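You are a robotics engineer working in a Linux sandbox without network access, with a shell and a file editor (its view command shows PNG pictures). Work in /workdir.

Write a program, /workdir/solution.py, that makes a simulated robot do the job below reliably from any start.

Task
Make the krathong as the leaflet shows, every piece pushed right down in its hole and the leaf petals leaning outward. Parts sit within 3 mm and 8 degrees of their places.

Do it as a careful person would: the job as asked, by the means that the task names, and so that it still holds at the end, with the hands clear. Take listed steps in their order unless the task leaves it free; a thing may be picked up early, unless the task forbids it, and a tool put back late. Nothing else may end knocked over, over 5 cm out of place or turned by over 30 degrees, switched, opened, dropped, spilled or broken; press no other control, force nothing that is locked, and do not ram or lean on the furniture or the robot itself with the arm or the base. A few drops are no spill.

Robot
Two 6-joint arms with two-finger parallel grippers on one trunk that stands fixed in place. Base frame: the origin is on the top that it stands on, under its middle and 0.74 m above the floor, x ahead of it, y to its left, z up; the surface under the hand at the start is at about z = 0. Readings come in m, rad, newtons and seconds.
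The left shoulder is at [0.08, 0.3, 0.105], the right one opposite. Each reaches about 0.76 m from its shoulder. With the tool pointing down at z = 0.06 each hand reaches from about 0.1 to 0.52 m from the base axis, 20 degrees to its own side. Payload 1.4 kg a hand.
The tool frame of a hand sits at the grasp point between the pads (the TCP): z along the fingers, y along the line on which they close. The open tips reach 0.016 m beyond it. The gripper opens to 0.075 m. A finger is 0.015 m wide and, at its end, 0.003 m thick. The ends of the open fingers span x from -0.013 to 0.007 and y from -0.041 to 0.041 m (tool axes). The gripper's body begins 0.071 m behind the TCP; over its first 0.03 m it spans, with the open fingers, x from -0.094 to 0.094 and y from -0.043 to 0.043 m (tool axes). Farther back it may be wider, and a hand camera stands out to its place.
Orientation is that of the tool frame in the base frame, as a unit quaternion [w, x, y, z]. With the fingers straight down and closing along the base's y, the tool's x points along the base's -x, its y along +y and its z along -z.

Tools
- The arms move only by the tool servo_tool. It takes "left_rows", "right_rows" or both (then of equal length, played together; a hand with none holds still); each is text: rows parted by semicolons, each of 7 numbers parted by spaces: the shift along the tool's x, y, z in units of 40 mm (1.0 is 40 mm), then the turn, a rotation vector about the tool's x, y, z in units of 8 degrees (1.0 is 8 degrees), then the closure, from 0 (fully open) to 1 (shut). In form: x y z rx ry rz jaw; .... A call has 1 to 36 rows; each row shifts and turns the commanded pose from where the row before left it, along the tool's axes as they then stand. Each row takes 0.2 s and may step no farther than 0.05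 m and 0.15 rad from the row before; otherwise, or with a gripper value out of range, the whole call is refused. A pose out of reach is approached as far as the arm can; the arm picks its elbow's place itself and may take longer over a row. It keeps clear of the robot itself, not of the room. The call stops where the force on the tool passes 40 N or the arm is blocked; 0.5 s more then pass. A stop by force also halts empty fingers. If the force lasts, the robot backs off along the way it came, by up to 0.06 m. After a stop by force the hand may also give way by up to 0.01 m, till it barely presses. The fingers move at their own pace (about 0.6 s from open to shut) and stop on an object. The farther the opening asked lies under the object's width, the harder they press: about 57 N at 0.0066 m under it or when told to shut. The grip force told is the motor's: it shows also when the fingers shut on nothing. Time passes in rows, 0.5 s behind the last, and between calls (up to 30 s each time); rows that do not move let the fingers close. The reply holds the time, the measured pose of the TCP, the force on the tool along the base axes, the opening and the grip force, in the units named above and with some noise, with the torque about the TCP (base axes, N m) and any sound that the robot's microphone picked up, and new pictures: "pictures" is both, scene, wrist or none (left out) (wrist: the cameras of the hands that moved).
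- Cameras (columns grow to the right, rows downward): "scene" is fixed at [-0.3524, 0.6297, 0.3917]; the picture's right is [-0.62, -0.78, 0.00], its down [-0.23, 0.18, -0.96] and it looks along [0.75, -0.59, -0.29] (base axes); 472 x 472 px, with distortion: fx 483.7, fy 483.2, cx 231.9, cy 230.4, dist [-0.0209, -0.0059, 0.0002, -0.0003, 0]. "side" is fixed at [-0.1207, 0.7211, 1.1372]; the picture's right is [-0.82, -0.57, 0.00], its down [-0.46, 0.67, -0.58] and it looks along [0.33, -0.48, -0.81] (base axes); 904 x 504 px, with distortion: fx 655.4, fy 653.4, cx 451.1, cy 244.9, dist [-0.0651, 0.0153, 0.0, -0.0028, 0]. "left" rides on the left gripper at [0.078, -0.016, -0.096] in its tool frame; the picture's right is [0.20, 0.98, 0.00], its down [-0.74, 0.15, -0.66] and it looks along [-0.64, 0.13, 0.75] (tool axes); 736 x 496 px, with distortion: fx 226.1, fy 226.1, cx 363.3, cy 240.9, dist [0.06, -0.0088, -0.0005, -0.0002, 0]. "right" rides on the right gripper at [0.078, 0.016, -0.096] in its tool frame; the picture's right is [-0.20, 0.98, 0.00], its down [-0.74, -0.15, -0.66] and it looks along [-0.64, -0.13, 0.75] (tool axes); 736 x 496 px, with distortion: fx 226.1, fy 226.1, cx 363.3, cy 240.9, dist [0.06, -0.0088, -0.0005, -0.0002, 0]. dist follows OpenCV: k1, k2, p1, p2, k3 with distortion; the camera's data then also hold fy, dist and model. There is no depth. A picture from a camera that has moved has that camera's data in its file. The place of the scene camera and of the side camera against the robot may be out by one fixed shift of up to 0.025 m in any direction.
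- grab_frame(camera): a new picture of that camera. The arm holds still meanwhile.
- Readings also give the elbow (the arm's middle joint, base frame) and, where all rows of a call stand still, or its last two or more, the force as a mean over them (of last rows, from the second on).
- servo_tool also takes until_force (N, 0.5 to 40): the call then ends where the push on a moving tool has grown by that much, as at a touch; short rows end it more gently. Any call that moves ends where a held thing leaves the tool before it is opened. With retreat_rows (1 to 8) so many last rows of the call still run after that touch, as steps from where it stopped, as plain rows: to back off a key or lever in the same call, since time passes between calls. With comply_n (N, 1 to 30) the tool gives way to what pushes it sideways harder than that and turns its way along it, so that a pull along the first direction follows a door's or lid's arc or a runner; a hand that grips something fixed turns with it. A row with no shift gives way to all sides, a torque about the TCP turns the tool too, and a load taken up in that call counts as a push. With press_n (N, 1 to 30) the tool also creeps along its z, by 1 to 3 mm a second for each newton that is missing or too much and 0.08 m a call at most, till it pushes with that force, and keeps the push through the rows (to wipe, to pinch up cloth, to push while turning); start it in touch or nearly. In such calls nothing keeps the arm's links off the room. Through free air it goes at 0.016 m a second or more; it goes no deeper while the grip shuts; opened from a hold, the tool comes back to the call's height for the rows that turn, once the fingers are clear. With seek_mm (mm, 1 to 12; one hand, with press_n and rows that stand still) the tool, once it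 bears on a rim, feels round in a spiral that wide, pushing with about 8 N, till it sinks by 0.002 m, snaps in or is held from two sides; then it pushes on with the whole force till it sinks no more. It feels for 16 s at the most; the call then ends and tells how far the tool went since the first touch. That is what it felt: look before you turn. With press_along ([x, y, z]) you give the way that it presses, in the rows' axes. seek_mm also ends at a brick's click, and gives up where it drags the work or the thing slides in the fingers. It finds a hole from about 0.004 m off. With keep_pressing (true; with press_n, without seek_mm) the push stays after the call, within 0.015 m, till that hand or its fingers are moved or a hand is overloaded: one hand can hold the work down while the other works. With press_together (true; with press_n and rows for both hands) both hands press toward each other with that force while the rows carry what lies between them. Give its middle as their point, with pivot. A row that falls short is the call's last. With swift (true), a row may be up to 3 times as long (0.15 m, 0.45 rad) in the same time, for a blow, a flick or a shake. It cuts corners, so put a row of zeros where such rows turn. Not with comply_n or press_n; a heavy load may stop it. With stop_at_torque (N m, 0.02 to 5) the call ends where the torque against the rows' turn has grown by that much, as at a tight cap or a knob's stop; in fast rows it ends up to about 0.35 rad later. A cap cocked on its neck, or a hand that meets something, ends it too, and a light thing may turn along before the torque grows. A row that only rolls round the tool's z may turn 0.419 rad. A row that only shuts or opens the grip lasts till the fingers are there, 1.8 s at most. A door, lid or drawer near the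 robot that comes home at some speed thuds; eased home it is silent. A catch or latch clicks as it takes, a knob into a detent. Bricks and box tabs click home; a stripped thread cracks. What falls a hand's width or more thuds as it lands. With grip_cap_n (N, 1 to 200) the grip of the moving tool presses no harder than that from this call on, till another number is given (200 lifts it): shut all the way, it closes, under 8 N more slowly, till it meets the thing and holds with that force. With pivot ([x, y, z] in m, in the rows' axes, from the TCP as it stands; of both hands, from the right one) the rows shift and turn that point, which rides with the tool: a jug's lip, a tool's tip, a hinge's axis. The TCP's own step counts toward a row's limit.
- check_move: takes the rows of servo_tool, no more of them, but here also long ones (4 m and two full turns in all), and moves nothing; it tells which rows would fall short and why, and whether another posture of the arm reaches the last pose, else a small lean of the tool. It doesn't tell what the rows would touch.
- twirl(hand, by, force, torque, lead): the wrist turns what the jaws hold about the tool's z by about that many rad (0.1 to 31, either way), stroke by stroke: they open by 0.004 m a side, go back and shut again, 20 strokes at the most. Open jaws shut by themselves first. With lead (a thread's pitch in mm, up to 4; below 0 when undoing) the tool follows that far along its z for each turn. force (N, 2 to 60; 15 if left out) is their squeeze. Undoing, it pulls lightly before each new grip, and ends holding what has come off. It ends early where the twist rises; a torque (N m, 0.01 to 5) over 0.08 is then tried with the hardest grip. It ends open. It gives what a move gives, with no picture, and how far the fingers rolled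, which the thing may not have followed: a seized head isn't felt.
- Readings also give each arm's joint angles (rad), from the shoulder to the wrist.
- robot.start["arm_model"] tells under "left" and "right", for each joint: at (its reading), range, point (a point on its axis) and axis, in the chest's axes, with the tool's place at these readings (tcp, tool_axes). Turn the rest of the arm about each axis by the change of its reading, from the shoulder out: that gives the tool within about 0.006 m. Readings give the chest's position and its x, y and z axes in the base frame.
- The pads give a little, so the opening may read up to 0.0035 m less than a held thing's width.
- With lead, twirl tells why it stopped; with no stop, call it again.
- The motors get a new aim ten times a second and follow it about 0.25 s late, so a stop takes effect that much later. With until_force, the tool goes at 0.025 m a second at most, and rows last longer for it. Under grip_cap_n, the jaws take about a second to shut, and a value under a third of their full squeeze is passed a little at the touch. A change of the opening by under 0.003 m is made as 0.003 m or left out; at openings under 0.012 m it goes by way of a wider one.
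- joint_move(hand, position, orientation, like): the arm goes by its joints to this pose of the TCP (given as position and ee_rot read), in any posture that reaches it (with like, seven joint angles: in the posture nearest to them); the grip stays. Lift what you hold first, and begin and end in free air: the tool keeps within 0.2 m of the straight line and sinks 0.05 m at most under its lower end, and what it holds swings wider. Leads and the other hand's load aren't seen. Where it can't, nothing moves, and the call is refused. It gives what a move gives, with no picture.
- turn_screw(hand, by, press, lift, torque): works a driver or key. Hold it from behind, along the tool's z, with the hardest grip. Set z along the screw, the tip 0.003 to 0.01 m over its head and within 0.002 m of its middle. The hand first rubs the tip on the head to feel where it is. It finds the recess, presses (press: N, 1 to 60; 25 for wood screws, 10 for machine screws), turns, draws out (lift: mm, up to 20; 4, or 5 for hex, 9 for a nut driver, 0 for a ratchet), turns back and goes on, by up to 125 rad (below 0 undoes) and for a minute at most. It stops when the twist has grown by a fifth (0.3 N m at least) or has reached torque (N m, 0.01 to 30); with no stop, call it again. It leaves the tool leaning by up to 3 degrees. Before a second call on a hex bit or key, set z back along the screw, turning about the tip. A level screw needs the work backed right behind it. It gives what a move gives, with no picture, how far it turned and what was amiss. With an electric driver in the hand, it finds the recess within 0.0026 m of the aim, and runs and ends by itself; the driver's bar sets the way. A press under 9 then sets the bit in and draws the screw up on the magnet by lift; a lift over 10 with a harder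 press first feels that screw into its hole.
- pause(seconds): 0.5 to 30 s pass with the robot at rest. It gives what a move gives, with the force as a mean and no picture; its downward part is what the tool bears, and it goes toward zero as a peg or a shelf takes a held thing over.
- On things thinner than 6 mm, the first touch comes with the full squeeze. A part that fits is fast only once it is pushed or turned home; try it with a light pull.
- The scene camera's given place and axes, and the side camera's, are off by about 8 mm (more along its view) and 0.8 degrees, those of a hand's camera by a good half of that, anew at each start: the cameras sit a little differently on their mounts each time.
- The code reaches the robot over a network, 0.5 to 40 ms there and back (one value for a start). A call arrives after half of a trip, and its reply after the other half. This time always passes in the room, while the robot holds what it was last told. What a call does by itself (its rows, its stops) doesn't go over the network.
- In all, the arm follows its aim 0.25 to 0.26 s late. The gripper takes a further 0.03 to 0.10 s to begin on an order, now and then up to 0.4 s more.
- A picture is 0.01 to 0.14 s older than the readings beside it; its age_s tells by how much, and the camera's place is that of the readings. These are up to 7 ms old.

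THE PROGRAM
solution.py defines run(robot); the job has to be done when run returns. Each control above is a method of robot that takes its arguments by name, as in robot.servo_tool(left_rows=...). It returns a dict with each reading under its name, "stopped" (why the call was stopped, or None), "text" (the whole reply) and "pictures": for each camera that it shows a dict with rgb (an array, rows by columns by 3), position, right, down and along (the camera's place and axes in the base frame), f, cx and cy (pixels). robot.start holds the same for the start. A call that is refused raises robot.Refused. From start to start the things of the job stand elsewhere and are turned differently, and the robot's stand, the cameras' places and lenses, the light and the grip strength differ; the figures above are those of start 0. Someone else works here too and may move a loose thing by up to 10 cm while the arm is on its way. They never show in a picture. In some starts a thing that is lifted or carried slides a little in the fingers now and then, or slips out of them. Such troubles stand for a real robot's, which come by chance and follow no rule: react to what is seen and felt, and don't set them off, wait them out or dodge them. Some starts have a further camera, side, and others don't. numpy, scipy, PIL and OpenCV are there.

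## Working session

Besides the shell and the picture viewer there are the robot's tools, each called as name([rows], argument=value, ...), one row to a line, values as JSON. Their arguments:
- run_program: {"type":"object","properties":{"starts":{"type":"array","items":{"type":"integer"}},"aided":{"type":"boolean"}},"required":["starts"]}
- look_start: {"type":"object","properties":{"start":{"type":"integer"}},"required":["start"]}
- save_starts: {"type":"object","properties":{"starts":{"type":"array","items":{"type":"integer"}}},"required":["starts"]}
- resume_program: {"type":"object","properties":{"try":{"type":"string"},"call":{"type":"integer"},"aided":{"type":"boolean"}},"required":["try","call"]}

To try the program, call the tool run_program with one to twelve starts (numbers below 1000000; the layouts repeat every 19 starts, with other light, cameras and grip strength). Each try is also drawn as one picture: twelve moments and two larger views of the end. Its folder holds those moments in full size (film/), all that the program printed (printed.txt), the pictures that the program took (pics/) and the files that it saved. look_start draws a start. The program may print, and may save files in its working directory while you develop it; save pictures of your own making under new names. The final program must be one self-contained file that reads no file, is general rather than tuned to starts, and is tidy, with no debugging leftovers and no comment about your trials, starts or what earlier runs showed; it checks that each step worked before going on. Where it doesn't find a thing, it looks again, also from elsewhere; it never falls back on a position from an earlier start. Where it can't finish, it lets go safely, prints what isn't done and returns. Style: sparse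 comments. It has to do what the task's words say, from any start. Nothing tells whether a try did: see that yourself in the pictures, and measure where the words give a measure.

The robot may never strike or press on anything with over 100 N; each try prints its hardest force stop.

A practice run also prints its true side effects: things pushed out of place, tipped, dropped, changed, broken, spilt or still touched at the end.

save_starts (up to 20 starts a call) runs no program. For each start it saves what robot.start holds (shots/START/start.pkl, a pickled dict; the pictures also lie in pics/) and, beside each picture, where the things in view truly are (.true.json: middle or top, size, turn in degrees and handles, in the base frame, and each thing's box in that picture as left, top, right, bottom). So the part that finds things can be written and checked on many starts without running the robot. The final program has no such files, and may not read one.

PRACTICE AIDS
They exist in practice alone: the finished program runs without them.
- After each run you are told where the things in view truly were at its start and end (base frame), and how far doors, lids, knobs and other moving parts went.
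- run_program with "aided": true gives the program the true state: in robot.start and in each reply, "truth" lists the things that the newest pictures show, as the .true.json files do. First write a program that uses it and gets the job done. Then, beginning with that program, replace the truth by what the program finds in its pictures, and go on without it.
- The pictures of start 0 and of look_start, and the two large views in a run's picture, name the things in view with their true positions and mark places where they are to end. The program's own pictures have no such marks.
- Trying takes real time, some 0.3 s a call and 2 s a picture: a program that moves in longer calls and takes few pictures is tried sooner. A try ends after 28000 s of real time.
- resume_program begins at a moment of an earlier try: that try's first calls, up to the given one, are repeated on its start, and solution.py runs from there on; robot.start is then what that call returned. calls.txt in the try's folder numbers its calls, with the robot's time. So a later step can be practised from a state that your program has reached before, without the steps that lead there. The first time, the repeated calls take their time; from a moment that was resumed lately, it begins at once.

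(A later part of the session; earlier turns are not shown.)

```bash
cd /workdir; cat prog/h_plan.py prog/i_work.py
```

```text
# ---------------------------------------------------------------- ways to hold a piece

class Grip:
    """A part that is taken by its sides: their ends in y and z, its width and the opening to ask, in mm."""

    def __init__(self, start, end, width, tight=0.0, cap=200):
        self.width, self.tight, self.cap = width * MM, tight * MM, cap
        self.wide = max(self.width + 8 * MM, 18 * MM)
        self.line = along(MM * np.array([0, *start]), MM * np.array([0, *end]), 1.5 * MM)


# The first grip of a kind is the one to set it with; the second is for handing it over.
# Leaves and blossoms are soft, so the jaws stop a little under their width.
GRIPS = {'petal': [Grip((0.2, 2), (2.8, 26), 46.5, 41), Grip((0, -16), (0, 0), 20, 17.5)],
         'marigold': [Grip((0, 12), (0, 18), 36, 31.5), Grip((0, -16), (0, 0), 6.2, cap=6)],
         'amaranth': [Grip((0, 11), (0, 17), 25, 21), Grip((0, -16), (0, -1), 5.1, cap=6)],
         'candle': [Grip((0, 44), (0, 56), 12.8, cap=15)], 'incense': [Grip((0, 66), (0, 80), 3.6, cap=15)]}
PAD = np.array([-0.5 * MM, 0, FINGER[0, 0]])
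HOVER, DEPTH = 40 * MM, 17 * MM
HANDOVER, HOPELESS = 2.0, 7.0
# The farther a part of the hand is from its tips, the more room it wants.
MARGINS = np.minimum(0.06 * norm(hand_balls('left', 0)[:, :3] - PAD), 5 * MM)


def beyond(excess):
    """A cost that rises steeply past a limit."""
    return 3 * np.maximum(excess, 0) / MM


def crowding(room, weight=1.0):
    near = np.exp(-(room - MARGINS).clip(-5 * MM) / (2.5 * MM)).sum(-1)
    return weight * np.log1p(0.1 * near) + beyond(-(room - 0.3 * MARGINS).min(-1) - 0.7 * MM)


def strain(q, least=0.03):
    return 0.5 * np.exp(-(slack(q) - least).clip(0) / 0.08) + 60 * (least - slack(q)).clip(0)


def ball_gaps(balls, T, thing):
    P = apply(T, balls[..., :3])
    return thing.distance(P.reshape(-1, 3)).reshape(P.shape[:2]) - balls[..., 3]


def in_pads(P):
    """How far points in the tool's frame lie inside the pads' outline."""
    x, z = P[..., 0], P[..., 2]
    back = np.interp(-z, -FINGER[:, 0], FINGER[:, 1])
    return np.min([FINGER[0, 0] - z, FINGER_FRONT - x, 0.8 * (x - back), z + 0.03], 0)


def grasp_cost(kind, site, G, width):
    """What speaks against tool poses G in the piece's frame, closing along its x from this opening."""
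    grip, shape, back = GRIPS[kind][site], piece_shape(kind), inv(G)
    hold = np.min([np.sort(in_pads(apply(back, grip.line + s * grip.width / 2 * EX)))[:, -3:].mean(1) for s in (-1, 1)], 0)
    free = ball_gaps(hand_balls('left', width), G, shape).min(1)
    wider = shape.rows[np.abs(shape.rows[:, 0, 0]) > grip.width / 2 + MM, 0]
    foul = in_pads(apply(back, wider)).max(1, initial=-1.0)
    aside, askew = apply(back, grip.line.mean(0))[:, 1], 1 - G[:, 0, 1] ** 2
    return (1.2 * np.exp(-hold.clip(0) / (2.5 * MM)) + beyond(MM - hold) + 2 * np.exp(-free.clip(0) / (1.5 * MM))
            + beyond(MM - free) + 2 * np.exp(foul.clip(None, 0) / (1.5 * MM)) + beyond(foul + MM)
            + 9 * askew + (aside / (6 * MM)) ** 2)


@functools.lru_cache(None)
def grasps(kind, site):
    """Square grasps from all sides, each at the best place on the part, and their costs."""
    grip = GRIPS[kind][site]
    leans = np.arange(-180, 180, 7.5) if kind == 'petal' else np.arange(0, 181, 10.0)
    leans = leans[np.abs(leans) < (181 if site else 115)] * DEG
    depth, face, lean = map(np.ravel, np.meshgrid(MM * np.array([2.5, 5, 9]), (1, -1), leans))
    R = turn(EX, lean) @ frame(-EZ, face[:, None] * EY)
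    G = pose(R, grip.line[:, None] - (R @ (PAD - depth[:, None] * EZ)[..., None])[..., 0])
    cost = np.array([grasp_cost(kind, site, each, grip.wide) for each in G])
    cost += (norm(grip.line - grip.line.mean(0))[:, None] / 0.025) ** 2
    G, cost = G[cost.argmin(0), np.arange(len(R))], cost.min(0)
    return G[cost < 3], cost[cost < 3]


def spins(kind):
    """Turns about a piece's axis that leave it the same."""
    return pose(turn(EZ, DEG * np.arange(0, 1 if kind == 'petal' else 360, 15)))


def squared(kind, G):
    """Tool poses in the frame of a round piece, with that frame turned so that they close along its x."""
    if kind == 'petal':
        return G
    G = pose(turn(EZ, -heading(G[..., :3, 1]))) @ G
    return pose(turn(EZ, np.pi * (G[..., 1, 2] < 0))) @ G


@functools.lru_cache(None)
def piece_balls(kind):
    balls = []
    for solid in piece_shape(kind).solids:
        P = lattice(solid.points.min(0), solid.points.max(0), MM)
        inside = -solid.distance(P)
        while (inside > 0).any():
            k = inside.argmax()
            balls.append([*P[k], inside[k] + MM])
            inside[norm(P - P[k]) < inside[k] + 6 * MM] = 0
    return np.array(balls)


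def load_of(kind, T):
    balls = piece_balls(kind)
    return np.c_[apply(T, balls[:, :3]), balls[:, 3]]


class Planner(Scout):
    """Chooses grasps, holes, and places where the hands meet."""

    def __init__(self, robot):
        super().__init__(robot)
        self.failed = []

    def load(self, arm):
        return load_of(arm.held.kind, arm.held.node.T) if arm.held else None

    def free_holes(self, kind):
        return [k for k, (name, _) in enumerate(HOLES) if name == kind and k not in self.seated]

    def hole(self, k):
        return self.base.T @ HOLES[k][1]

    def in_hole(self, piece):
        tip = apply(piece.T, -12 * MM * EZ)[None]
        return piece.T[2, 2] > 0.9 and any(holder.distance(tip)[0] < -2 * MM for holder in self.holders())

    def rate(self, arm, T, width, things, rise=None, limit=HOPELESS):
        """What it costs to stand at these tool poses, to come and go along the fingers, and to rise so far."""
        shape, T = T.shape[:-2], T.reshape(-1, 4, 4)
        stands = [(T, 0.03, 1), (backed(T, 0.012), -0.02, 0.3), (backed(T, HOVER), -0.14, 0.3)]
        stands += [] if rise is None else [(shifted(T, rise), 0.01, 0.3)]
        cost, postures, width = np.zeros(len(T)), [], np.broadcast_to(width, len(T))
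        for poses, least, weight in stands:
            postures.append(arm.joints(poses))
            cost += strain(postures[-1], least) * (0.4 + 0.6 * weight)
        for q, (_, _, weight) in zip(postures, stands):
            k = cost < limit
            if k.any():
                cost[k] += crowding(self.room(arm, q[k].clip(Q_LOW, Q_HIGH), width[k], things, each=True), weight)
        for old in self.failed:
            far, wide = gap(T, old)
            cost += 1.5 * np.exp(-far / 0.03 - wide / 0.4)
        return np.where(cost < limit, cost, np.inf).reshape(shape)

    def rate_setting(self, arm, kind, G):
        """The cost of setting a piece held in each of these ways, for each free hole and each turn about its axis."""
        holes = np.array([self.hole(k) for k in self.free_holes(kind)])
        T = holes[:, None] @ spins(kind) @ G[:, None, None]
        cost = self.rate(arm, T, GRIPS[kind][0].wide, self.obstacles(), (DEPTH + 12 * MM) * EZ, 3.5)
        return cost + 0.8 * (1 + G[:, 2, 2, None, None])

    def outlook(self, kind):
        """For each arm, the least cost of setting with each square grasp, and in each hole."""
        G, cost = grasps(kind, 0)
        tables = {arm: self.rate_setting(arm, kind, G).min(2) + 0.5 * cost[:, None] for arm in self.arms}
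        return {arm: SimpleNamespace(grasps=table.min(1), holes=table.min(0)) for arm, table in tables.items()}

    def onward(self, arm, kind, site, outlook):
        """What is still to pay once this arm has the piece, for each square grasp of the site."""
        own, other = outlook[arm].grasps, outlook[self.other(arm)].grasps
        if site:
            return np.full(len(grasps(kind, site)[0]), min(HANDOVER + other.min(), 4 * HANDOVER))
        return np.minimum(own, min(2 * HANDOVER + own.min() if len(GRIPS[kind]) > 1 else np.inf, 3.5 * HANDOVER))

    def plan_pick(self, piece, arm, site, outlook, rounds, near=None):
        """The best way for this arm to take the piece at this site: square grasps first, then small changes to them."""
        kind, others = piece.kind, self.obstacles(piece)
        grip, square = GRIPS[kind][site], grasps(kind, site)[0]
        onward = self.onward(arm, kind, site, outlook)
        rise = (DEPTH + 3 * MM) * piece.T[:3, 2] if self.in_hole(piece) else None
        weights = np.array([1, 1, 1, 40])

        def judge(T, width):
            cost = self.rate(arm, T, width, others, rise, 90)
            k = np.flatnonzero(np.isfinite(cost))
            G = squared(kind, inv(piece.T) @ T[k])
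            cost[k] += grasp_cost(kind, site, G, width[k]) if len(k) else 0
            total = cost.copy()
            total[k] += onward[cdist((G * weights).reshape(-1, 16), (square * weights).reshape(-1, 16)).argmin(1)]
            return cost, total

        if near:
            T, width = (piece.T @ near.G)[None], np.array([near.width])
        else:
            skews = turn(EZ, DEG * np.array([0, -18, 18] * (kind == 'petal') or [0]))
            turns = spins(kind) @ pose(p=grip.line.mean(0)) @ pose(skews) @ pose(p=-grip.line.mean(0))
            T = (piece.T @ turns[:, None] @ square).reshape(-1, 4, 4)
            width = np.full(len(T), grip.wide)
        cost, total = judge(T, width)
        for scale in np.geomspace(0.6 if near else 1.5, 0.25, rounds):
            best = np.argsort(total)[:24]
            k = np.repeat(best[np.isfinite(total[best])], 16)
            if not len(k):
                break
            moves = scale * RNG.normal(size=(len(k), 6)) * np.repeat([1.5 * MM, 7 * DEG], 3) * (RNG.random((len(k), 6)) < 0.6)
            moves[::16] = 0
            T = T[k] @ pose(p=PAD) @ twist(moves) @ pose(p=-PAD)
            width = (width[k] + moves[:, 1] * RNG.normal(0, 2, len(k))).clip(max(grip.width + 3 * MM, 14 * MM), grip.wide + 8 * MM)
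            cost, total = judge(T, width)
            keep = total.reshape(-1, 16).argmin(1) + np.arange(0, len(k), 16)
            T, width, cost, total = T[keep], width[keep], cost[keep], total[keep]
        k = total.argmin()
        lifted = load_of(kind, shifted(piece.T, 8 * MM * EZ))
        covered = gaps(lifted[:, :3], lifted[:, 3], [other for other in self.loose if other is not piece]).min() < -MM
        return SimpleNamespace(piece=piece, arm=arm, site=site, G=inv(piece.T) @ T[k], width=width[k], risk=cost[k],
                               cost=total[k] + 3 * covered + 3 * (not piece.sure), outlook=outlook)

    def choose(self, kind):
        """The cheapest way to take one of the loose pieces of a kind; None if there is no safe one."""
        outlook = self.outlook(kind)
        rough = [self.plan_pick(piece, arm, site, outlook, 0) for piece in self.loose if piece.kind == kind
                 for arm in self.arms for site in range(len(GRIPS[kind]))]
        best = None
        for plan in sorted((plan for plan in rough if np.isfinite(plan.cost)), key=lambda plan: plan.cost):
            if best and plan.cost - 0.9 * plan.risk > best.cost or best and best.risk < 2.2:
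                continue
            plan = self.plan_pick(plan.piece, plan.arm, plan.site, outlook, 4 if plan.risk < 2 else 12)
            if plan.risk < HOPELESS and (not best or plan.cost < best.cost):
                best = plan
        return best

    def plan_handover(self, giver):
        """A grasp for the other hand, and postures for both in which the piece changes hands."""
        kind, site, taker = giver.held.kind, 1 - giver.site, self.other(giver)
        given, taken = GRIPS[kind][giver.site], GRIPS[kind][site]
        turns = spins(kind)[::2]
        G, cost = grasps(kind, site)
        cost = np.tile(cost + self.onward(taker, kind, site, self.outlook(kind)), len(turns))
        G, held = (turns[:, None] @ G).reshape(-1, 4, 4), inv(giver.held.node.T)
        for width, back in itertools.product((given.width, given.wide), (0, 0.015)):
            ours = hand_balls(giver.hand, width)
            ours = Balls(apply(held, ours[:, :3]), ours[:, 3] + 2 * MM)
            cost += crowding(ball_gaps(hand_balls(taker.hand, taken.wide), backed(G, back), ours) - MARGINS, 0.4)
        count = 8000
        places = pose(rot(unit(RNG.normal(size=(count, 3))) * np.pi * RNG.random((count, 1)) ** 0.4),
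                      RNG.uniform((0.17, -0.22, 0.1), (0.45, 0.22, 0.24), (count, 3)))

        def ease(arm, grasp):
            return sum(strain(arm.joints(places @ backed(grasp, back)), 0.1) for back in (0, HOVER))

        price = 6 * places[:, 2, 3] + (norm((places - self.base.T)[:, :2, 3]) < 0.12) + ease(giver, held)
        places, price, obstacles = places[price < 3.5], price[price < 3.5], self.obstacles()
        for k in np.argsort(cost)[:40]:
            total = price + ease(taker, G[k])
            for n in np.argsort(total)[:15]:
                ours, theirs = (arm.joints(np.array([backed(places[n] @ T, back) for back in (0, HOVER)]))
                                for arm, T in ((giver, held), (taker, G[k])))
                if (cost[k] < HOPELESS + 3 and total[n] < 4
                        and self.room(giver, ours, given.wide, obstacles, self.load(giver)).min() > 2 * ROOM
                        and self.room(taker, theirs, taken.wide, obstacles).min() > 2 * ROOM
                        and self.apart(giver, ours[0], taker, theirs[0]) > 2.5 * ROOM):
                    return SimpleNamespace(site=site, G=G[k], giver=ours[0], taker=theirs[1], cost=cost[k])
        return None


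# ---------------------------------------------------------------- taking, passing and setting pieces

TIP = -16.4 * MM * EZ
STEADY = 0.4 * MM, 0.08 * DEG
SLIP = (0.5 * MM, 0.2 * MM, 0.5 * MM), (0.7 * DEG, 2 * DEG, 0.7 * DEG)


def off_place(kind, T):
    """How far, and by what angle, a piece is from its place, given its pose in the hole's frame."""
    return norm(T[:3, 3]), norm(rotvec(T)) if kind == 'petal' else np.arccos(min(T[2, 2], 1))


class Worker(Planner):
    """Handles one piece at a time, and checks each step in the pictures."""

    def fix(self, arms, pieces, landmarks, reaches=(6, 3, 2, 1.5)):
        """Takes pictures, and fits the hands' poses and these pieces to them."""
        views = [self.look(arm) for arm in arms]
        for view in views:
            if view.arm.held:
                view.arm.held.node.parent = view.node
        for landmark in landmarks:
            landmark.node.reset(landmark.node.T, STEADY if isinstance(landmark, Holder) else (0.5 * MM, DEG))
        others = self.things() + [arm.held for arm in arms if arm.held]
        matches = fit(views, [*landmarks, *pieces], others, reaches)
        for view in views:
            view.arm.drift = view.node.T @ inv(view.arm.tool()) @ view.arm.drift
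        for piece in pieces:
            piece.quality = quality(matches, piece) - max(0.4 - tint_share(views, piece), 0) * (piece.kind != 'incense')
        return SimpleNamespace(views=views, matches=matches, others=others)

    def on_base(self):
        return [self.base, *self.seated.values()]

    def withdraw(self, arm, far=HOVER):
        """Moves the hand out of a tight place by the clearest straight way."""
        T = arm.tool()
        mix = np.linspace(0, 1, 5)[:, None]
        ways = mix * EZ - (1 - mix) * T[:3, 2]
        ways = unit(np.vstack([ways, np.repeat(ways, 8, 0) + RNG.normal(0, 0.3, (40, 3))]))
        q = arm.joints(shifted(T, far * np.array([0.1, 0.25, 0.5, 1])[:, None, None] * ways).reshape(-1, 4, 4))
        other = self.other(arm)
        things = self.obstacles() + [Thing(gripper(other.width), other.tool())]
        things += [Thing(other.held.shape, other.tool() @ other.held.node.T)] if other.held else []
        room = self.room(arm, np.nan_to_num(q).clip(Q_LOW, Q_HIGH), arm.width, things, self.load(arm), True)
        cost = np.log1p(np.exp(-room.clip(-5 * MM) / (2 * MM)).sum(1)) + 10 * (-slack(q)).clip(0) + 9 * (slack(q) < -0.14)
        cost = cost.reshape(4, -1).sum(0) + 0.5 * (np.arange(len(ways)) > 4)
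        self.slide(arm, shifted(T, far * ways[np.argmin(cost)]), 5 * MM)

    def refit(self, arm, piece):
        """Looks at a loose piece from where the hand is."""
        piece.node.loosen(((2 * MM, 2 * MM, 0.4 * MM), (1.5 * DEG, 1.5 * DEG, 4 * DEG)))
        T = piece.T
        self.fix([arm], [piece], [holder for holder in self.holders() if holder.distance(T[None, :3, 3])[0] < 0.12])
        if piece.quality < SURE[piece.kind] - 0.17:
            piece.node.reset(T)
            raise Setback('the %s is not where it was' % piece.kind)

    def close(self, arm, piece, site):
        """Shuts the fingers on a piece, which is then known in the tool's frame."""
        grip, kind = GRIPS[piece.kind][site], piece.kind
        T = inv(squared(kind, inv(piece.T) @ arm.tool()))
        self.grip(arm, grip.tight, grip_cap_n=grip.cap)
        self.play(arm, [arm.aim] * 2)
        T[1, 3] -= apply(T, grip.line.mean(0))[1]
        arm.held, arm.site = Piece(kind, T, ((2 * MM, MM, 2 * MM), (5 * DEG, 8 * DEG, 5 * DEG))), site
        arm.held.shape = piece_shape(kind, round(min(arm.width / grip.width, 1), 2) if grip.tight else 1.0)
        arm.held.node.cover = np.linalg.inv(arm.held.node.info)

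    def holding(self, arm):
        grip = GRIPS[arm.held.kind][arm.site]
        return arm.squeeze > 1.2 and arm.width > max(grip.tight, 0.4 * grip.width)

    def release(self, arm):
        grip, arm.held = GRIPS[arm.held.kind][arm.site], None
        self.grip(arm, grip.wide)

    def check_hold(self, arm, arms, landmarks=()):
        """Finds how the piece sits in the fingers; it may have slid, or swung about the line between them."""
        piece = arm.held
        piece.node.loosen(SLIP)
        before, least = piece.node.T, min(piece.quality - 0.12, SURE[piece.kind] + 0.05)
        seen = self.fix(arms, [piece], landmarks)
        if piece.quality < least:
            pivot, best = pose(p=PAD - 5 * MM * EZ), (piece.quality + 0.05, piece.node.T, piece.node.cover)
            for angle in DEG * np.array([0, 12, -12, 25, -25, 40, -40, 60, -60]):
                piece.node.reset(pivot @ pose(turn(EY, angle)) @ inv(pivot) @ before,
                                 ((5 * MM, MM, 5 * MM), (5 * DEG, 10 * DEG, 5 * DEG)))
                matches = fit(seen.views, [piece], seen.others, (9, 5, 3, 2, 1.5), [view.node for view in seen.views])
                best = max(best, (quality(matches, piece), piece.node.T, piece.node.cover), key=lambda each: each[0])
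                if best[0] > least + 0.1:
                    break
            piece.quality, piece.node.T, piece.node.cover = best
        if not self.holding(arm):
            raise Setback('the %s has left the fingers' % piece.kind)
        return seen

    def pick(self, plan):
        arm, piece, kind = plan.arm, plan.piece, plan.piece.kind
        arm.asked = plan.width
        self.travel(arm, arm.joints(backed(piece.T @ plan.G, HOVER)).clip(Q_LOW, Q_HIGH), make_way=True)
        self.refit(arm, piece)
        plan = self.plan_pick(piece, arm, plan.site, plan.outlook, 4, plan)
        if plan.risk > HOPELESS + 1:
            raise Setback('no room for the fingers')
        arm.asked, T = plan.width, piece.T @ plan.G
        centre = apply(piece.T, GRIPS[kind][plan.site].line.mean(0))
        self.settle(arm, backed(T, 14 * MM), MM, PAD)
        self.refit(arm, piece)
        T = shifted(T, apply(piece.T, GRIPS[kind][plan.site].line.mean(0)) - centre)
        self.failed.append(T)
        tips = apply(T, PAD + np.outer([-0.5, 0.5], EY) * (plan.width + 3 * MM))
        low = clearance(tips - MM * EZ, self.holders()).min() < 1.5 * MM
        self.settle(arm, backed(T, 4 * MM), MM, PAD, 0.7)
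        self.slide(arm, shifted(T, -MM * low * EZ), 3 * MM, 0.6)
        standing = self.in_hole(piece)
        self.close(arm, piece, plan.site)
        if not self.holding(arm):
            self.release(arm)
            self.withdraw(arm)
            piece.quality = 0
            raise Setback('the fingers missed the %s' % kind)
        self.loose.remove(piece)
        if standing:
            self.slide(arm, shifted(T, (DEPTH + 5 * MM) * piece.T[:3, 2]), 3 * MM)
        self.withdraw(arm, 15 * MM if standing else 30 * MM)
        self.check_hold(arm, [arm])
        self.failed.pop()

    def hand_over(self, giver, plan):
        taker, piece = self.other(giver), giver.held
        taker.asked = GRIPS[piece.kind][plan.site].wide
        self.travel(giver, plan.giver, make_way=True)
        self.travel(taker, plan.taker)
        self.check_hold(giver, self.arms)
        for back in (25 * MM, 10 * MM):
            T = backed(giver.tool() @ piece.node.T @ plan.G, back)
            if gap(T, taker.tool())[1] > 25 * DEG or slack(taker.joints(backed(T, -back))) < 0:
                raise Setback('the %s has turned in the fingers' % piece.kind)
            self.settle(taker, T, MM, PAD)
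            self.check_hold(giver, self.arms)
        self.settle(taker, piece.T @ plan.G, MM, PAD, 0.6)
        self.close(taker, piece, plan.site)
        self.release(giver)
        self.withdraw(giver)
        self.check_hold(taker, self.arms)

    def watch(self, arm, T, hole, earlier):
        """Takes the other hand's camera to where it sees the hole and the piece over it from a new side."""
        helper, piece = self.other(arm), arm.held
        stands = arm.joints(np.array([T, backed(T, HOVER)])).clip(Q_LOW, Q_HIGH)
        points = apply(hole, np.vstack([MOUTHS[piece.kind][::2], along(3 * MM * EZ, 35 * MM * EZ, 4 * MM)]))
        helper.asked = OPEN
        q = self.viewpoints(helper, hole[:3, 3] + 0.02 * EZ, (0.13, 0.26), (12, 65), 900,
                            [self.as_obstacle(arm, each, OPEN) for each in stands])
        if not len(q):
            return
        eyes = (helper.tool(q) @ helper.mount())[:, :3, 3]
        seen = self.in_sight(helper, q, points, 40)
        hiding = [*arm.blockers(), *self.seated.values(), Thing(piece.shape.solids[-1], arm.tool() @ piece.node.T)]
        for eye, row in zip(eyes, seen):
            for thing in hiding[:-1] if piece.kind in STICKS else hiding:
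                row &= ~thing.crossed(eye, points, MM)
        rays = hole[:3, 3] - eyes
        worth = (seen.mean(1) + 0.05) * norm(rays[:, :2]) ** 0.7 / norm(rays) ** 1.7
        for eye in earlier:
            worth *= 0.3 + np.abs(np.cross(unit(rays), unit(hole[:3, 3] - eye))[:, 2])
        for k in np.argsort(-worth)[:4]:
            path = self.route(helper, q[k], self.obstacles() + [self.as_obstacle(arm)])
            if path is not None:
                helper.drift, helper.lead = np.eye(4), np.zeros(3)
                self.play(helper, [*path, q[k], q[k]])
                return

    def set_in(self, arm, k, spin):
        piece, kind = arm.held, arm.held.kind

        def goal(height):
            return shifted(self.hole(k) @ spin @ inv(piece.node.T), height * EZ)

        def tip():
            return apply(inv(self.hole(k)) @ piece.T, TIP)

        def measure():
            seen = self.check_hold(arm, self.arms, self.on_base())
            if not np.isfinite(self.rate(arm, goal(0), GRIPS[kind][0].wide, self.obstacles(), DEPTH * EZ, HOPELESS)):
                raise Setback('the %s has turned in the fingers' % kind)
            return seen

        self.travel(arm, arm.joints(goal(DEPTH + 14 * MM)).clip(Q_LOW, Q_HIGH), make_way=True)
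        eyes = [(arm.tool() @ arm.mount())[:3, 3]]
        for _ in range(2):
            self.watch(arm, goal(0), self.hole(k), eyes[-1:])
            eyes += [view.eye() for view in measure().views if view.arm is not arm]
        for _ in range(4):
            for _ in range(4):
                self.settle(arm, goal(DEPTH + 2.5 * MM), 0.5 * MM, apply(piece.node.T, TIP))
                measure()
                if norm(tip()[:2]) < 0.6 * MM:
                    break
            self.slide(arm, goal(DEPTH - 7 * MM), 0.6 * MM, 0.5)
            self.check_hold(arm, self.arms, self.on_base())
            if tip()[2] < -3 * MM and norm(tip()[:2]) < 2.5 * MM:
                break
            self.slide(arm, shifted(arm.tool(), 8 * MM * EZ), 3 * MM)
            measure()
        else:
            raise Setback('the %s did not go in' % kind)
        self.slide(arm, goal(-2 * MM), 0.9 * MM, 0.5)
        self.check_hold(arm, self.arms, self.on_base())
        free = Piece(kind, piece.T, (2 * MM, 4 * DEG))
        self.loose.append(free)
        self.release(arm)
        self.withdraw(arm)
        self.fix(self.arms, [free], self.on_base())
        far, wide = off_place(kind, inv(self.hole(k)) @ free.T)
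        if far > 2.2 * MM or wide > 7.5 * DEG or free.quality < SURE[kind] - 0.17:
            free.quality = 0
            raise Setback('the %s is not right down' % kind)
        self.loose.remove(free)
        free.node = Node(inv(self.base.T) @ free.T, parent=self.base.node)
        self.seated[k] = free
        self.base.shape = base_shape(tuple(sorted(self.seated)))

    def carry_on(self, arm):
        """Sets the held piece if this grasp allows it, else passes it to the other hand."""
        kind, G = arm.held.kind, inv(arm.held.node.T)
        if not arm.site:
            cost = self.rate_setting(arm, kind, G[None])[0]
            if np.isfinite(cost).any():
                spare = np.minimum(self.outlook(kind)[self.other(arm)].holes, 4)
                n, turned = np.unravel_index(np.argmin(cost - 0.5 * spare[:, None]), cost.shape)
                return self.set_in(arm, self.free_holes(kind)[n], spins(kind)[turned])
        plan = self.plan_handover(arm)
        if not plan:
            raise Setback('no way to pass the %s' % kind)
        self.hand_over(arm, plan)
```

View /workdir/start0/pics/000_side.png

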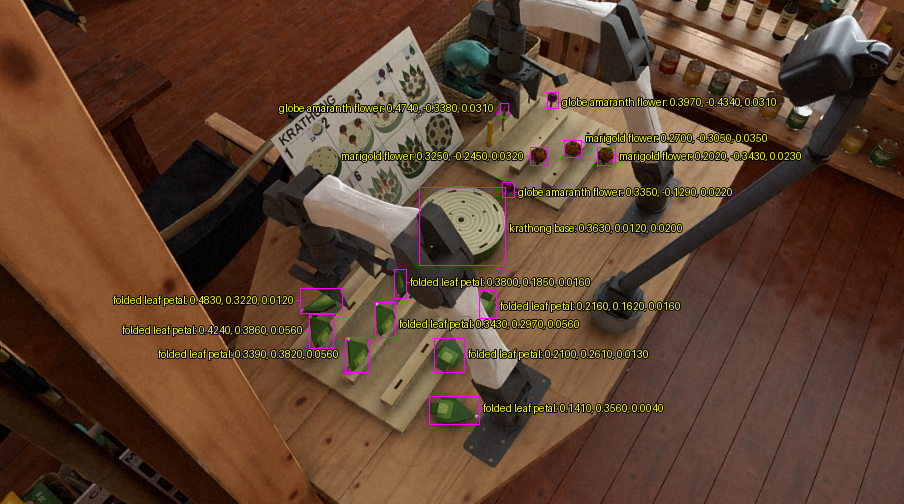

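```bash
cd /workdir; ls runs | tail -30; ls tmp | head -80; cat tmp/hd.py tmp/fits.py tmp/t22.py; cat tmp/fake.py
```

```text
018_start16
018_start2
018_start3
018_start5
018_start7
019_start15
019_start3
020_start16
020_start4
021_start11
021_start12
021_start17
021_start18
021_start6
021_start8
021_start9
022_start0
023_start0
024_start9
025_start9
026_start0
026_start1
026_start2
026_start3
026_start5
026_start7
027_start9
028_start9
029_start9
030_start9
__pycache__
fake.py
fits.py
full0.pkl
full1.pkl
full10.pkl
full13.pkl
full14.pkl
full15.pkl
full16.pkl
full2.pkl
full3.pkl
full5.pkl
full7.pkl
hd.py
kin.py
lay.py
m.jpg
m.png
m1.jpg
m2.jpg
m2.png
m_pet.jpg
mont.py
o1.txt
o2.txt
petfit.py
pieces0.pkl
pieces1.pkl
pieces10.pkl
pieces13.pkl
pieces14.pkl
pieces15.pkl
pieces16.pkl
pieces2.pkl
pieces3.pkl
pieces5.pkl
pieces7.pkl
racks.pkl
reg3.pkl
self.pkl
t1.py
t10.py
t11.py
t12.py
t13.py
t14.py
t15.py
t16.py
t17.py
t18.py
t19.py
t2.py
t20.py
t21.py
t22.py
t23.py
t24.py
t25.py
t26.py
t27.py
t28.py
t3.py
t4.py
t5.py
t6.py
t7.py
t8.py
t9.py
t_balls.py
t_base.py
t_cal.py
t_cal2.py
t_fr.py
t_kin.py
t_probe.py
t_r.py
tri.py
tri2.py
tri3.py
import sys,pickle,time,glob;sys.path[:0]=['/workdir/build','/workdir/tmp','/workdir/dev']
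from core import *;from devlib import *;from truth import start_truth
from mont import mont
def load(n,cls=None,views=True): return restore(n if isinstance(n,str) else sorted(glob.glob(f'/workdir/runs/*_start{n}/map.pkl'))[-1],cls,views)
def ortho(views,z,x0,x1,y0,y1,step):
    X,Y=np.meshgrid(np.arange(x1,x0,-step),np.arange(y1,y0,-step),indexing='ij');P=np.stack([X,Y,0*X+z],-1).reshape(-1,3)
    st=[]
    for v in views:
        ok=v.sees(P)&(norm(P-v.eye())<.6);c=np.full((len(P),3),np.nan,np.float32);c[ok]=v.colour(v.pixel(P[ok]));st.append(c)
    import warnings;warnings.simplefilter('ignore')
    return np.nan_to_num(np.nanmedian(st,0)).reshape(X.shape+(3,)).clip(0,255).astype(np.uint8)[...,::-1].copy()
def draw(view,things,scale=1,gamma=.7,reach=2):
    im=cv2.resize((255*((view.rgb*view.arm.gains)/255.).clip(0,1)**gamma).astype(np.uint8)[...,::-1],None,fx=scale,fy=scale,interpolation=cv2.INTER_CUBIC)
    for t in things:
        m=match(view,t,things,reach)
        if m is None: continue
        for u,w,e in zip((view.pixel(apply(t.T,m.P))+.5)*scale-.5,m.weight,m.miss): cv2.circle(im,(int(u[0]*16),int(u[1]*16)),14,(255,255,0) if w>.3 and abs(e)<1.2 else (0,0,255),-1,cv2.LINE_AA,4)
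    return im
def crop(view,things,t,half=.06,n=300,gamma=.7):
    C=view.camera();d=np.asarray(t)-C[:3,3];R=frame(d,np.cross(d,EZ+[1e-3,0,0]));g=np.linspace(-half,half,n);X_,Y_=np.meshgrid(g,g)
    W=np.asarray(t)+X_[...,None]*R[:,0]+Y_[...,None]*R[:,1]
    im=cv2.remap(np.ascontiguousarray((view.rgb*view.arm.gains)[...,::-1]).astype(np.float32),view.pixel(W).astype(np.float32),None,cv2.INTER_CUBIC)
    im=(255*(im.clip(0,255)/255.)**gamma).astype(np.uint8);ff=norm(d)*(n-1)/2/half
    for tg in things:
        m=match(view,tg,things,2)
        if m is None: continue
        p=(apply(tg.T,m.P)-C[:3,3])@R;uv=p[:,:2]/p[:,2:]*ff+(n-1)/2
        for u,w,e in zip(uv,m.weight,m.miss):
            if np.abs(u).max()<3000: cv2.circle(im,(int(round(u[0]*16)),int(round(u[1]*16))),16,(255,255,0) if w>.3 and abs(e)<1.2 else (0,0,255),-1,cv2.LINE_AA,4)
    return im
def tile(ims,cols,name='/workdir/tmp/m.png'):
    ims=list(ims)
    while len(ims)%cols: ims.append(ims[0]*0)
    cv2.imwrite(name,np.vstack([np.hstack(ims[k:k+cols]) for k in range(0,len(ims),cols)]))
def top(S,st=.002,views=None):
    im=ortho(views or S.views[::2],.008,0,.75,-.75,.7,st);px=lambda P:np.int32(np.c_[(.7-P[:,1])/st,(.75-P[:,0])/st])
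    for t in S.obstacles():
        for so in t.shape.solids:
            P=apply(t.T,so.points)
            if t in S.backdrop: P=P[P[:,2]<.02] if (P[:,2]<.02).sum()>2 and abs(t.T[2,2])>.99 else P[so.points[:,2]>-.01]
            cv2.polylines(im,[cv2.convexHull(px(P))],True,(255,255,0) if getattr(t,'sure',True) else (0,0,255),1)
    return im
import sys,glob,cv2,numpy as np,os
d=glob.glob('/workdir/runs/%s*'%sys.argv[1])[0];a,b=int(sys.argv[2]),int(sys.argv[3]);cols=int(sys.argv[4]) if len(sys.argv)>4 else 6
ims=[cv2.imread(f) for f in sorted(glob.glob(d+'/fits/*.jpg')) if a<=int(os.path.basename(f)[:4])<=b]
while len(ims)%cols: ims.append(ims[0]*0)
cv2.imwrite('/workdir/tmp/m.png',np.vstack([np.hstack(ims[k:k+cols]) for k in range(0,len(ims),cols)]));print(len(ims))
from hd import *
def lean(G): return round(np.degrees(np.arccos(-G[2,2])))
def tilt(p): return np.degrees(np.arccos(p.T[2,2].clip(-1,1)))
def why(S,b):
    ob=S.obstacles(b.piece);q=b.arm.joints(b.piece.T@b.G)[None]
    each=[(S.room(b.arm,q,b.width,o,each=True)-.3*MARGINS).min() for o in [[]]+[[o] for o in ob]]
    w=int(np.argmin(each));G=squared(b.piece.kind,b.G)
    return '%.1f %s sl%.2f sk%d g%.1f'%(each[w]*1e3,'self/table' if w==0 else getattr(ob[w-1],'kind',None) or (['pole','pole','plate','plate','post','basket','leaflet','base','rackL','rackR'])[w-1],slack(q)[0],np.degrees(np.arccos(abs(G[0,1]))),grasp_cost(b.piece.kind,b.site,G[None],b.width)[0])
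def say(S,b): return ' [%s(%d) %s%d:%d %.1f/%.1f %s]'%(b.piece.kind[0],tilt(b.piece),b.arm.hand[0].upper(),b.site,lean(b.G),b.risk,b.cost,why(S,b))
if __name__=='__main__':
 for n in map(int,sys.argv[1:]):
  S=load(n,Planner,False);t0=time.time();line=''
  for kind in COUNTS:
    while any(p.kind==kind for p in S.loose):
      b=S.choose(kind)
      if not b:
        O=S.outlook(kind)
        for p in S.loose:
          if p.kind==kind: line+='\n     NONE %s'%p.centre[:2].round(2)+say(S,min((S.plan_pick(p,a,s,O,12) for a in S.arms for s in range(len(GRIPS[kind]))),key=lambda b:b.risk))
        S.loose=[p for p in S.loose if p.kind!=kind];break
      if b.risk>3 or b.cost>6: line+=say(S,b)
      S.loose.remove(b.piece)
    for k in S.free_holes(kind): S.seated[k]=Piece(kind,S.hole(k))
  print(n,'%.0fs'%(time.time()-t0),line,flush=True)
"""A kinematic stand-in for the robot: follows rows exactly, gives blank pictures."""
import pickle,numpy as np
class Fake:
    class Refused(Exception): pass
    def __init__(s,C,n):
        s.C=C;s.start=pickle.load(open(f'/workdir/shots/{n}/start.pkl','rb'));s.T={};s.w={};s.calls=0;s.rows=0
        for h in ('left','right'): s.T[h]=C.fk(h,np.delete(s.start[h+'_joint angles'],2));s.w[h]=.075
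    def reply(s):
        r={'stopped':None}
        for h in s.T:
            r[h+'_position']=s.T[h][:3,3];r[h+'_joint angles']=np.insert(s.C.ik(h,s.T[h]),2,0);r[h+'_grip_width']=s.w[h];r[h+'_gripper_force']=0
        return r
    def servo_tool(s,**k):
        s.calls+=1
        for h in s.T:
            for row in k.get(h+'_rows','').split(';'):
                if not row: continue
                v=np.array(row.split(),float);x=v[:6]*np.repeat([.04,np.radians(8)],3);s.rows+=1
                assert np.linalg.norm(x[:3])<.05 and np.linalg.norm(x[3:])<.15,x
                s.T[h]=s.T[h]@s.C.twist(x);s.w[h]=.075*(1-v[6])
        return s.reply()
    def grab_frame(s,camera): return {'pictures':{camera:s.start['pictures'][camera]}}
```

```bash
cd /workdir; ls runs/026_start1; cat runs/026_start1/printed.txt | head -40; grep -n "cap" runs/026_start1/calls.txt | head -5 | cut -c1-300; sed -n 100,112p runs/026_start1/calls.txt | cut -c1-200
```

```text
calls.txt
film
film.png
fits
grips.txt
log.txt
map.pkl
pics
printed.txt
solution.py
states
100 316.6 s servo_tool
101 317.5 s servo_tool
102 319.0 s servo_tool
103 320.1 s servo_tool
104 321.4 s servo_tool
105 322.7 s servo_tool
106 323.6 s servo_tool
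107 325.1 s servo_tool
108 327.0 s servo_tool
109 328.3 s servo_tool
110 329.6 s servo_tool
111 330.5 s servo_tool
112 332.0 s servo_tool
```

```bash
cd /workdir; cat runs/026_start{0,2,5}/printed.txt | cut -c1-260 | grep -i "amar\|mari" | head -30; grep -l "Done" build/v*/ -r | head; ls build
```

```text
core.py
v30095641
v30100557
v30111751
v30114653
v30114807
v30122907
v30124202
v30131818
v30134739
v30135743
v30140603
v30141017
```

```bash
cd /workdir; cat runs/026_start1/solution.py; cat runs/026_start{0,1,2,5}/grips.txt | cut -c1-230 | grep -i "amar" | head -14
```

```text
import sys; sys.path.insert(0, '/workdir/build/v30131818')
from devlib import *
from core import *
class Done(Exception): pass
class Dev(Tracer, Worker):
    def raw(self, arm, widths, **k):
        r = self.robot.robot.servo_tool(**{arm.hand + '_rows': ';'.join('0 0 %g 0 0 0 %.5f' % (self.tiny * (-1) ** i, 1 - w / 75) for i, w in enumerate(widths))}, **k)
        self.robot.log.append(('servo_tool', k, {a: b for a, b in r.items() if a not in ('pictures', 'text')})); arm.read(r); arm.asked = widths[-1] * MM
        if r['stopped']: arm.aim = arm.q
        return '%.1f/%.1f%s' % (arm.width * 1e3, arm.squeeze, '!' if r['stopped'] else '')
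    def close(self, arm, piece, site):
        g = GRIPS[piece.kind][site]; W = max(g.width / MM + 7, 17); out = []
        for n in range(8):
            self.tiny = 0; self.raw(arm, [W + n % 4 * .75]); self.raw(arm, [arm.asked / MM] * 5)
            o = self.raw(arm, [0], grip_cap_n=self.cap); self.tiny = .002
            out.append('>'.join([o] + [self.raw(arm, [0] * 4) for _ in range(2)]))
        with open('grips.txt', 'a') as f: print(self.names[piece], 'site', site, 'tilt %d' % np.degrees(np.arccos(piece.T[2, 2].clip(-1, 1))), 'cap', self.cap, ' '.join(out), file=f)
        self.tiny = 0; self.raw(arm, [W]); self.withdraw(arm); raise Done
def run(robot):
    S = begin(Dev, robot); S.look_around(); dump(S); n, S.names = true_names(S)
    for kind in ('marigold', 'amaranth', 'petal'):
        O = S.outlook(kind)
        for i, p in enumerate([p for p in S.loose if p.kind == kind]):
            S.cap = (1, 2, 3)[(i + n) % 3]; arm = S.left if kind == 'petal' else S.right
            try:
                plan = S.plan_pick(p, arm, int(p.T[2, 2] < .7 and (i + n) % 2 == 0), O, 4)
                if plan.risk < 3: S.pick(plan)
            except Done: pass
            except Setback as e: S.say('SETBACK', e)
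            except Exception: traceback.print_exc(); return
amaranth1@[ 0.34 -0.13] site 0 tilt 2 cap 1 22.6/1.7>22.6/2.2>22.6/1.9 22.8/1.8>22.8/1.8>22.8/1.4 22.3/2.4>22.3/1.8>22.3/1.7 0.0/44.0>0.0/44.1>0.0/43.8 0.0/32.8>0.0/32.4>0.0/32.2 0.0/0.1>0.0/0.1>0.0/0.1 0.0/0.0>0.0/0.0>0.0/0.1 0.0
amaranth3@[ 0.4  -0.43] site 0 tilt 1 cap 2 21.4/6.1>20.9/4.0>20.9/3.7 21.4/7.5>20.9/4.4>20.9/4.6 22.3/2.7>22.3/1.9>22.3/2.5 21.8/3.2>21.8/2.6>21.8/2.8 23.0/0.8>19.7/6.3>19.7/5.8 20.6/11.4>19.7/5.4>19.7/5.6 22.1/1.8>22.1/2.1>22.1/
amaranth1@[ 0.32 -0.16] site 0 tilt 1 cap 2 22.0/1.7>22.0/1.1>22.0/1.5 20.5/6.4>20.0/4.6>20.0/4.9 20.3/5.6>20.0/4.6>20.0/4.7 21.5/1.7>21.7/1.9>21.7/1.9 22.0/2.2>22.0/2.0>22.0/1.7 23.2/2.5>23.2/2.5>23.2/2.1 23.8/2.6>23.8/1.9>23.8/2
amaranth2@[ 0.4  -0.45] site 0 tilt 1 cap 3 21.7/2.0>21.7/2.2>21.7/2.4 20.8/10.1>20.0/5.6>20.0/5.6 21.0/5.0>20.8/3.4>20.8/3.5 0.0/10.1>0.0/10.7>0.0/11.4 0.0/11.1>0.0/11.2>0.0/10.8 0.0/0.2>0.0/0.1>0.0/0.2 0.0/0.0>0.0/0.0>0.0/0.0 0.
amaranth3@[ 0.4  -0.27] site 0 tilt 1 cap 1 23.2/1.0>23.2/1.0>23.2/1.3 23.2/0.4>23.2/0.7>23.2/1.2 23.5/0.0>23.5/0.7>23.5/0.9 21.5/4.4>21.0/2.6>21.0/2.5 22.2/1.6>22.2/1.4>22.2/1.2 22.5/1.0>22.5/1.0>22.5/1.0 23.8/0.7>23.8/0.6>23.8/0
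amaranth1@[ 0.34 -0.28] site 0 tilt 0 cap 3 21.0/6.6>20.6/3.9>20.6/4.2 21.0/12.6>19.9/5.7>19.9/6.1 21.7/3.1>21.7/3.1>21.7/2.7 20.3/7.7>19.9/6.2>19.9/6.0 19.2/8.8>14.3/21.6>15.0/6.6 14.7/18.4>15.0/7.1>15.0/7.0 17.5/1.6>15.0/7.2>15.
amaranth2@[ 0.29 -0.29] site 0 tilt 1 cap 1 23.4/1.1>23.4/0.9>23.4/1.5 22.7/0.7>22.7/1.9>22.7/1.5 21.7/4.6>21.3/3.1>21.3/3.6 22.7/1.4>22.7/1.6>22.7/1.6 22.0/7.7>21.3/3.3>21.3/3.5 23.4/1.0>23.4/0.9>23.4/0.7 24.5/0.3>21.3/3.6>21.3/3
amaranth3@[ 0.32 -0.42] site 0 tilt 1 cap 2 20.6/4.6>20.6/5.4>20.6/4.3 19.9/7.7>19.2/6.2>19.2/6.0 21.3/11.1>19.9/4.3>19.9/4.4 22.4/0.7>22.4/0.7>22.4/0.5 22.4/1.3>19.2/5.5>19.2/6.1 18.9/8.2>18.9/6.4>18.9/5.6 21.0/2.3>21.3/2.1>21.3/
amaranth2@[ 0.3  -0.26] site 0 tilt 1 cap 3 20.2/8.1>20.0/6.3>20.0/6.5 20.2/5.1>20.2/6.1>20.2/5.9 0.0/5.9>0.0/5.4>0.0/5.7 0.0/0.1>0.0/0.1>0.0/0.0 0.0/32.3>0.0/32.0>0.0/32.7 0.5/0.1>0.5/0.1>0.5/0.1 0.0/0.4>0.0/0.2>0.0/0.1 0.0/0.0>0
amaranth1@[ 0.4 -0.3] site 0 tilt 1 cap 1 21.6/7.6>20.9/4.1>20.9/4.6 23.0/0.9>23.0/1.6>23.0/1.3 20.0/7.0>18.2/5.8>18.2/5.9 0.2/0.1>0.2/0.0>0.2/0.1 0.0/25.7>0.0/25.6>0.0/26.0 0.0/0.0>0.0/0.1>0.0/0.0 0.0/8.7>0.0/8.4>0.0/8.4 0.0/0.1>
amaranth3@[ 0.4  -0.42] site 0 tilt 1 cap 2 22.3/1.7>22.3/1.4>22.3/2.2 20.0/6.5>19.8/5.3>19.8/6.1 0.0/0.0>0.0/0.0>0.0/0.1 0.0/0.1>0.0/0.0>0.0/0.1 0.0/32.2>0.0/31.9>0.0/32.2 0.0/10.3>0.0/11.1>0.0/10.0 0.0/0.0>0.0/0.0>0.0/0.0 0.0/0.
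```

```bash
cd /workdir; for r in 024 025 030; do echo == $r; cat runs/${r}_start9/printed.txt | cut -c1-260 | head -14; done; sed -n 4,22p runs/025_start9/solution.py | cut -c1-260
```

```text
== 024
  call 8 right stopped in row 1 (right hand): the held thing left the tool; the commanded pose is now the [-0.81 -0.11  2.26  0.92  1.57 -0.83] [ 1. -3.  0.]
Traceback (most recent call last):
  File "solution.py", line 13, in run
    else: S.pick(S.choose(kind))
          ~~~~~~^^^^^^^^^^^^^^^^
  File "/workdir/build/v30122907/devlib.py", line 106, in pick
    return super().pick(plan)
           ~~~~~~~~~~~~^^^^^^
  File "/workdir/build/v30122907/core.py", line 1902, in pick
    self.close(arm, piece, plan.site)
    ~~~~~~~~~~^^^^^^^^^^^^^^^^^^^^^^^
  File "/workdir/build/v30122907/devlib.py", line 108, in close
    super().close(arm, *a); self.say('  closed %s w%.1f f%.1f' % (arm.hand, arm.width * 1e3, arm.squeeze))
    ~~~~~~~~~~~~~^^^^^^^^^
== 025
marigold [ 0.27 -0.4   0.04] cap3pos 32.3/5@1.4>31.9/2 32.6/7@1.3>31.7/3 32.6/9@1.4>31.5/4 32.6/4@1.3>32.1/3 32.6/6@1.3>31.9/3 31.9/4@1.3>31.7/3
marigold [ 0.2  -0.47  0.02] ramp 30.8/4@10.4>30.8/4 31.0/1@6.8>31.0/2 31.7/9@5.8>25.3/18 33.0/0@5.3>33.0/0 33.0/0@5.3>33.0/0 33.0/0@5.4>33.0/0
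marigold [ 0.28 -0.27  0.03] cap3shut 31.9/12@1.5>30.4/4 33.0/2@1.6>33.0/2 32.8/3@1.3>32.8/2 31.2/10@1.6>30.1/4 30.8/7@1.5>30.4/4 33.0/2@1.3>29.7/5
amaranth [ 0.3  -0.33  0.03] cap3pos 21.1/4@1.3>20.7/3 20.2/9@1.6>19.4/6 22.0/2@1.5>22.0/2 21.8/2@1.4>21.8/2 22.2/2@1.3>20.7/3 21.1/0@1.3>21.1/0
amaranth [ 0.33 -0.53  0.03] ramp 19.8/6@5.7>19.8/6 20.2/4@5.3>20.2/5 19.8/6@5.4>19.8/6 20.2/4@5.3>20.2/4 20.7/4@5.4>20.7/4 21.3/0@5.7>21.3/0
amaranth [ 0.43 -0.24  0.02] cap3shut 22.0/2@1.6>22.0/2 21.8/2@1.3>21.8/3 20.9/5@1.4>20.7/4 20.9/6@1.3>20.7/4 20.9/5@1.4>20.5/4 20.7/4@1.3>20.5/4
petal [0.28 0.2  0.06] cap3pos 40.7/5@1.5>40.0/3 43.8/2@1.2>40.3/3 43.8/1@1.3>40.3/3 40.7/4@1.5>40.3/3 42.2/6@1.2>41.4/2 42.9/2@1.3>33.7/12
petal [0.28 0.11 0.06] ramp 39.8/3@10.3>39.8/3 41.1/2@11.1!>41.1/2 41.4/0@12.4>40.7/1 40.0/2@5.5>40.0/2 41.1/1@5.5>41.1/1 39.6/2@5.3>39.6/2
petal [0.36 0.11 0.06] cap3shut 43.1/2@1.3>39.8/3 40.7/6@1.6>40.0/3 43.6/2@1.3>40.0/4 41.6/8@1.5>39.4/4 42.9/1@1.3>39.6/3 43.1/1@1.4>39.8/4
petal [0.36 0.2  0.06] steps 50.8/0@0.8,48.0/0@1.2,43.1/1@0.9,40.7/3@1.0>40.7/3 50.8/0@0.9,47.7/1@1.3,43.1/1@0.7,41.4/3@1.1!>41.4/2 51.3/0@0.9,48.4/0@0.8,43.6/2@1.2,41.1/3@1.0>41.1/2 51.3/0@0.7,48.2/0@1.2,43.8/1@0.9!,41.1/3@0.7>41.1/3 51.3/0@0.9,48.2/0@0.8,43.
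Traceback (most recent call last):
  File "solution.py", line 30, in run
    try: S.pick(S.plan_pick(p, S.left if kind == 'petal' else S.right, 0, O, 4))
         ~~~~~~^^^^^^^^^^^^^^^^^^^^^^^^^^^^^^^^^^^^^^^^^^^^^^^^^^^^^^^^^^^^^^^^^
== 030
marigold2 0 a 33 33.4/2@0.7>33.4/2! 31.9/2!@0.9>32.1/3 33.4/2!@1.2>33.4/2 31.9/3!@0.9>32.1/3 33.4/2!@1.2>33.4/2 32.1/3!@1.0>32.1/3 33.4/2!@1.2>33.4/2 32.8/2!@1.0>32.8/2
marigold3 0 b 33 35.0/1@1.6>35.0/1 33.2/2@1.1>33.2/2 33.7/2@0.9>33.7/1 34.1/9@2.0>34.5/1 33.0/2@1.4>33.0/2 33.2/2@1.1>33.2/2 33.4/2@1.2>33.4/1 32.8/2@1.3>32.8/2
marigold1 0 c 33 32.1/2!@1.0>34.8/0 35.2/0@1.8>35.2/0 33.4/1@1.0>33.4/1 35.2/0@1.5>35.2/0 33.4/1@1.0>33.4/0 33.4/1@1.3>33.4/1 33.7/0@5.8>33.7/0 33.7/1@0.9>33.7/0
amaranth3 0 b 22 24.4/0@1.8>23.5/1! 24.2/8@1.9>23.5/0! 22.7/0@1.6>22.7/0 22.7/0@5.7>22.7/0 22.7/0@5.8>22.7/0 22.7/0@1.3>22.7/0 22.7/0@1.0>22.7/0 22.7/0@1.1>22.7/0
amaranth2 0 a 22 21.3/3!@1.0>21.3/2 21.6/2!@0.8>21.8/2 21.6/2!@1.0>21.8/2 22.7/0@0.7>22.7/0 22.7/0@0.9>22.7/0 22.7/0@0.7>22.7/0 22.7/0@0.9>22.7/0 22.7/0@1.0>22.7/0
amaranth1 0 c 22 24.6/0@1.7>23.8/0 23.1/1@0.9>23.1/1 22.2/2@1.1>22.4/1 23.5/0@1.5>23.5/0 22.7/1@5.7>22.7/1 22.7/1@1.0>22.7/0 22.7/0@5.7>22.7/0 22.7/0@5.8>22.7/0
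petal9 1 b 18 18.5/1@1.1>18.5/1 20.5/0@1.8>18.7/1 20.7/0@1.6>20.7/0 18.9/1@0.9>18.9/1 20.7/0@1.6>20.7/0 18.9/1@1.0>18.9/0 18.3/2@1.1>18.3/2 18.5/2@1.2>18.5/1
petal8 1 a 18 18.5/0!@0.9>18.5/0 18.5/0@1.0>18.5/0 18.3/0@0.9>18.3/0 18.3/0@0.8>18.3/0 18.3/0@0.9>18.3/0 18.3/0@0.8>18.3/0 18.3/1@0.9>18.3/0 18.3/0@0.9>18.3/0
petal7 1 c 18 18.5/1@1.1>18.5/1 19.4/0@1.5>19.4/0 18.5/0@0.9>18.5/0 18.5/0@1.1>18.5/0 18.5/0@1.1>18.5/0 18.5/0@1.1>18.5/0 18.5/0@1.2>18.5/0 18.5/0@1.1>18.5/0
petal2 0 a 43 41.6/2!@0.9>41.8/2 41.8/2!@0.9>41.8/2 42.0/2!@0.9>42.0/2 43.3/1!@1.0>43.3/2 41.4/2@0.9>43.6/1 42.0/2!@0.9>42.0/2 43.3/1!@0.9>43.3/1 43.3/1@0.9>43.3/1
petal3 0 b 43 42.7/2!@0.8>44.0/1 43.1/1@1.1>43.1/2 43.6/1@1.1>43.6/1 43.8/1@0.9>43.8/1 44.7/1@1.6>44.7/1 43.8/1@1.0>43.8/1 44.0/8@1.6>44.4/1 42.2/2!@1.0>44.7/1
petal6 0 c 43 45.1/0@1.6>45.1/0 43.3/1@1.2>43.3/1 43.6/1@0.9>43.6/1 44.7/1@1.6>44.7/1 44.7/0@1.9>44.9/1 45.3/1@1.6>45.3/1 43.6/1@1.2>43.6/1 44.7/0@1.8>44.9/1
class Done(Exception): pass
class Dev(Tracer, Worker):
    def raw(self, arm, widths, **k):
        t = self.robot.log[-1][2].get('time_s', 0)
        r = self.robot.robot.servo_tool(**{arm.hand + '_rows': ';'.join('0 0 %g 0 0 0 %.5f' % (self.tiny * (-1) ** i, 1 - w / 75) for i, w in enumerate(widths))}, **k)
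        self.robot.log.append(('servo_tool', k, {a: b for a, b in r.items() if a not in ('pictures', 'text')})); arm.read(r); arm.asked = widths[-1] * MM
        if r['stopped']: arm.aim = arm.q
        return '%.1f/%.0f@%.1f%s' % (arm.width * 1e3, arm.squeeze, r['time_s'] - t, '!' if r['stopped'] else '')
    def close(self, arm, piece, site):
        g = GRIPS[piece.kind][site]; W, t = g.width / MM, g.tight / MM; out = []; self.tiny = 0
        for n in range(6):
            self.tiny = 0; self.raw(arm, [W + 9], grip_cap_n=200); self.raw(arm, [W + 9] * 5)
            if self.way == 'cap3pos': o = self.raw(arm, [t], grip_cap_n=3)
            if self.way == 'cap1pos': o = self.raw(arm, [t], grip_cap_n=1)
            if self.way == 'cap3shut': o = self.raw(arm, [0], grip_cap_n=3)
            if self.way == 'steps': o = ','.join(self.raw(arm, [w]) for w in (W + 4.6, W + 1.5, W - 1.6, W - 4.9))
            if self.way == 'ramp': self.tiny = .004; o = self.raw(arm, list(np.linspace(W + 8, t, 24)))
            self.tiny = 0; out.append(o + '>' + self.raw(arm, [arm.asked / MM] * 3).split('@')[0])
        print(piece.kind, piece.centre.round(2), self.way, ' '.join(out))
```

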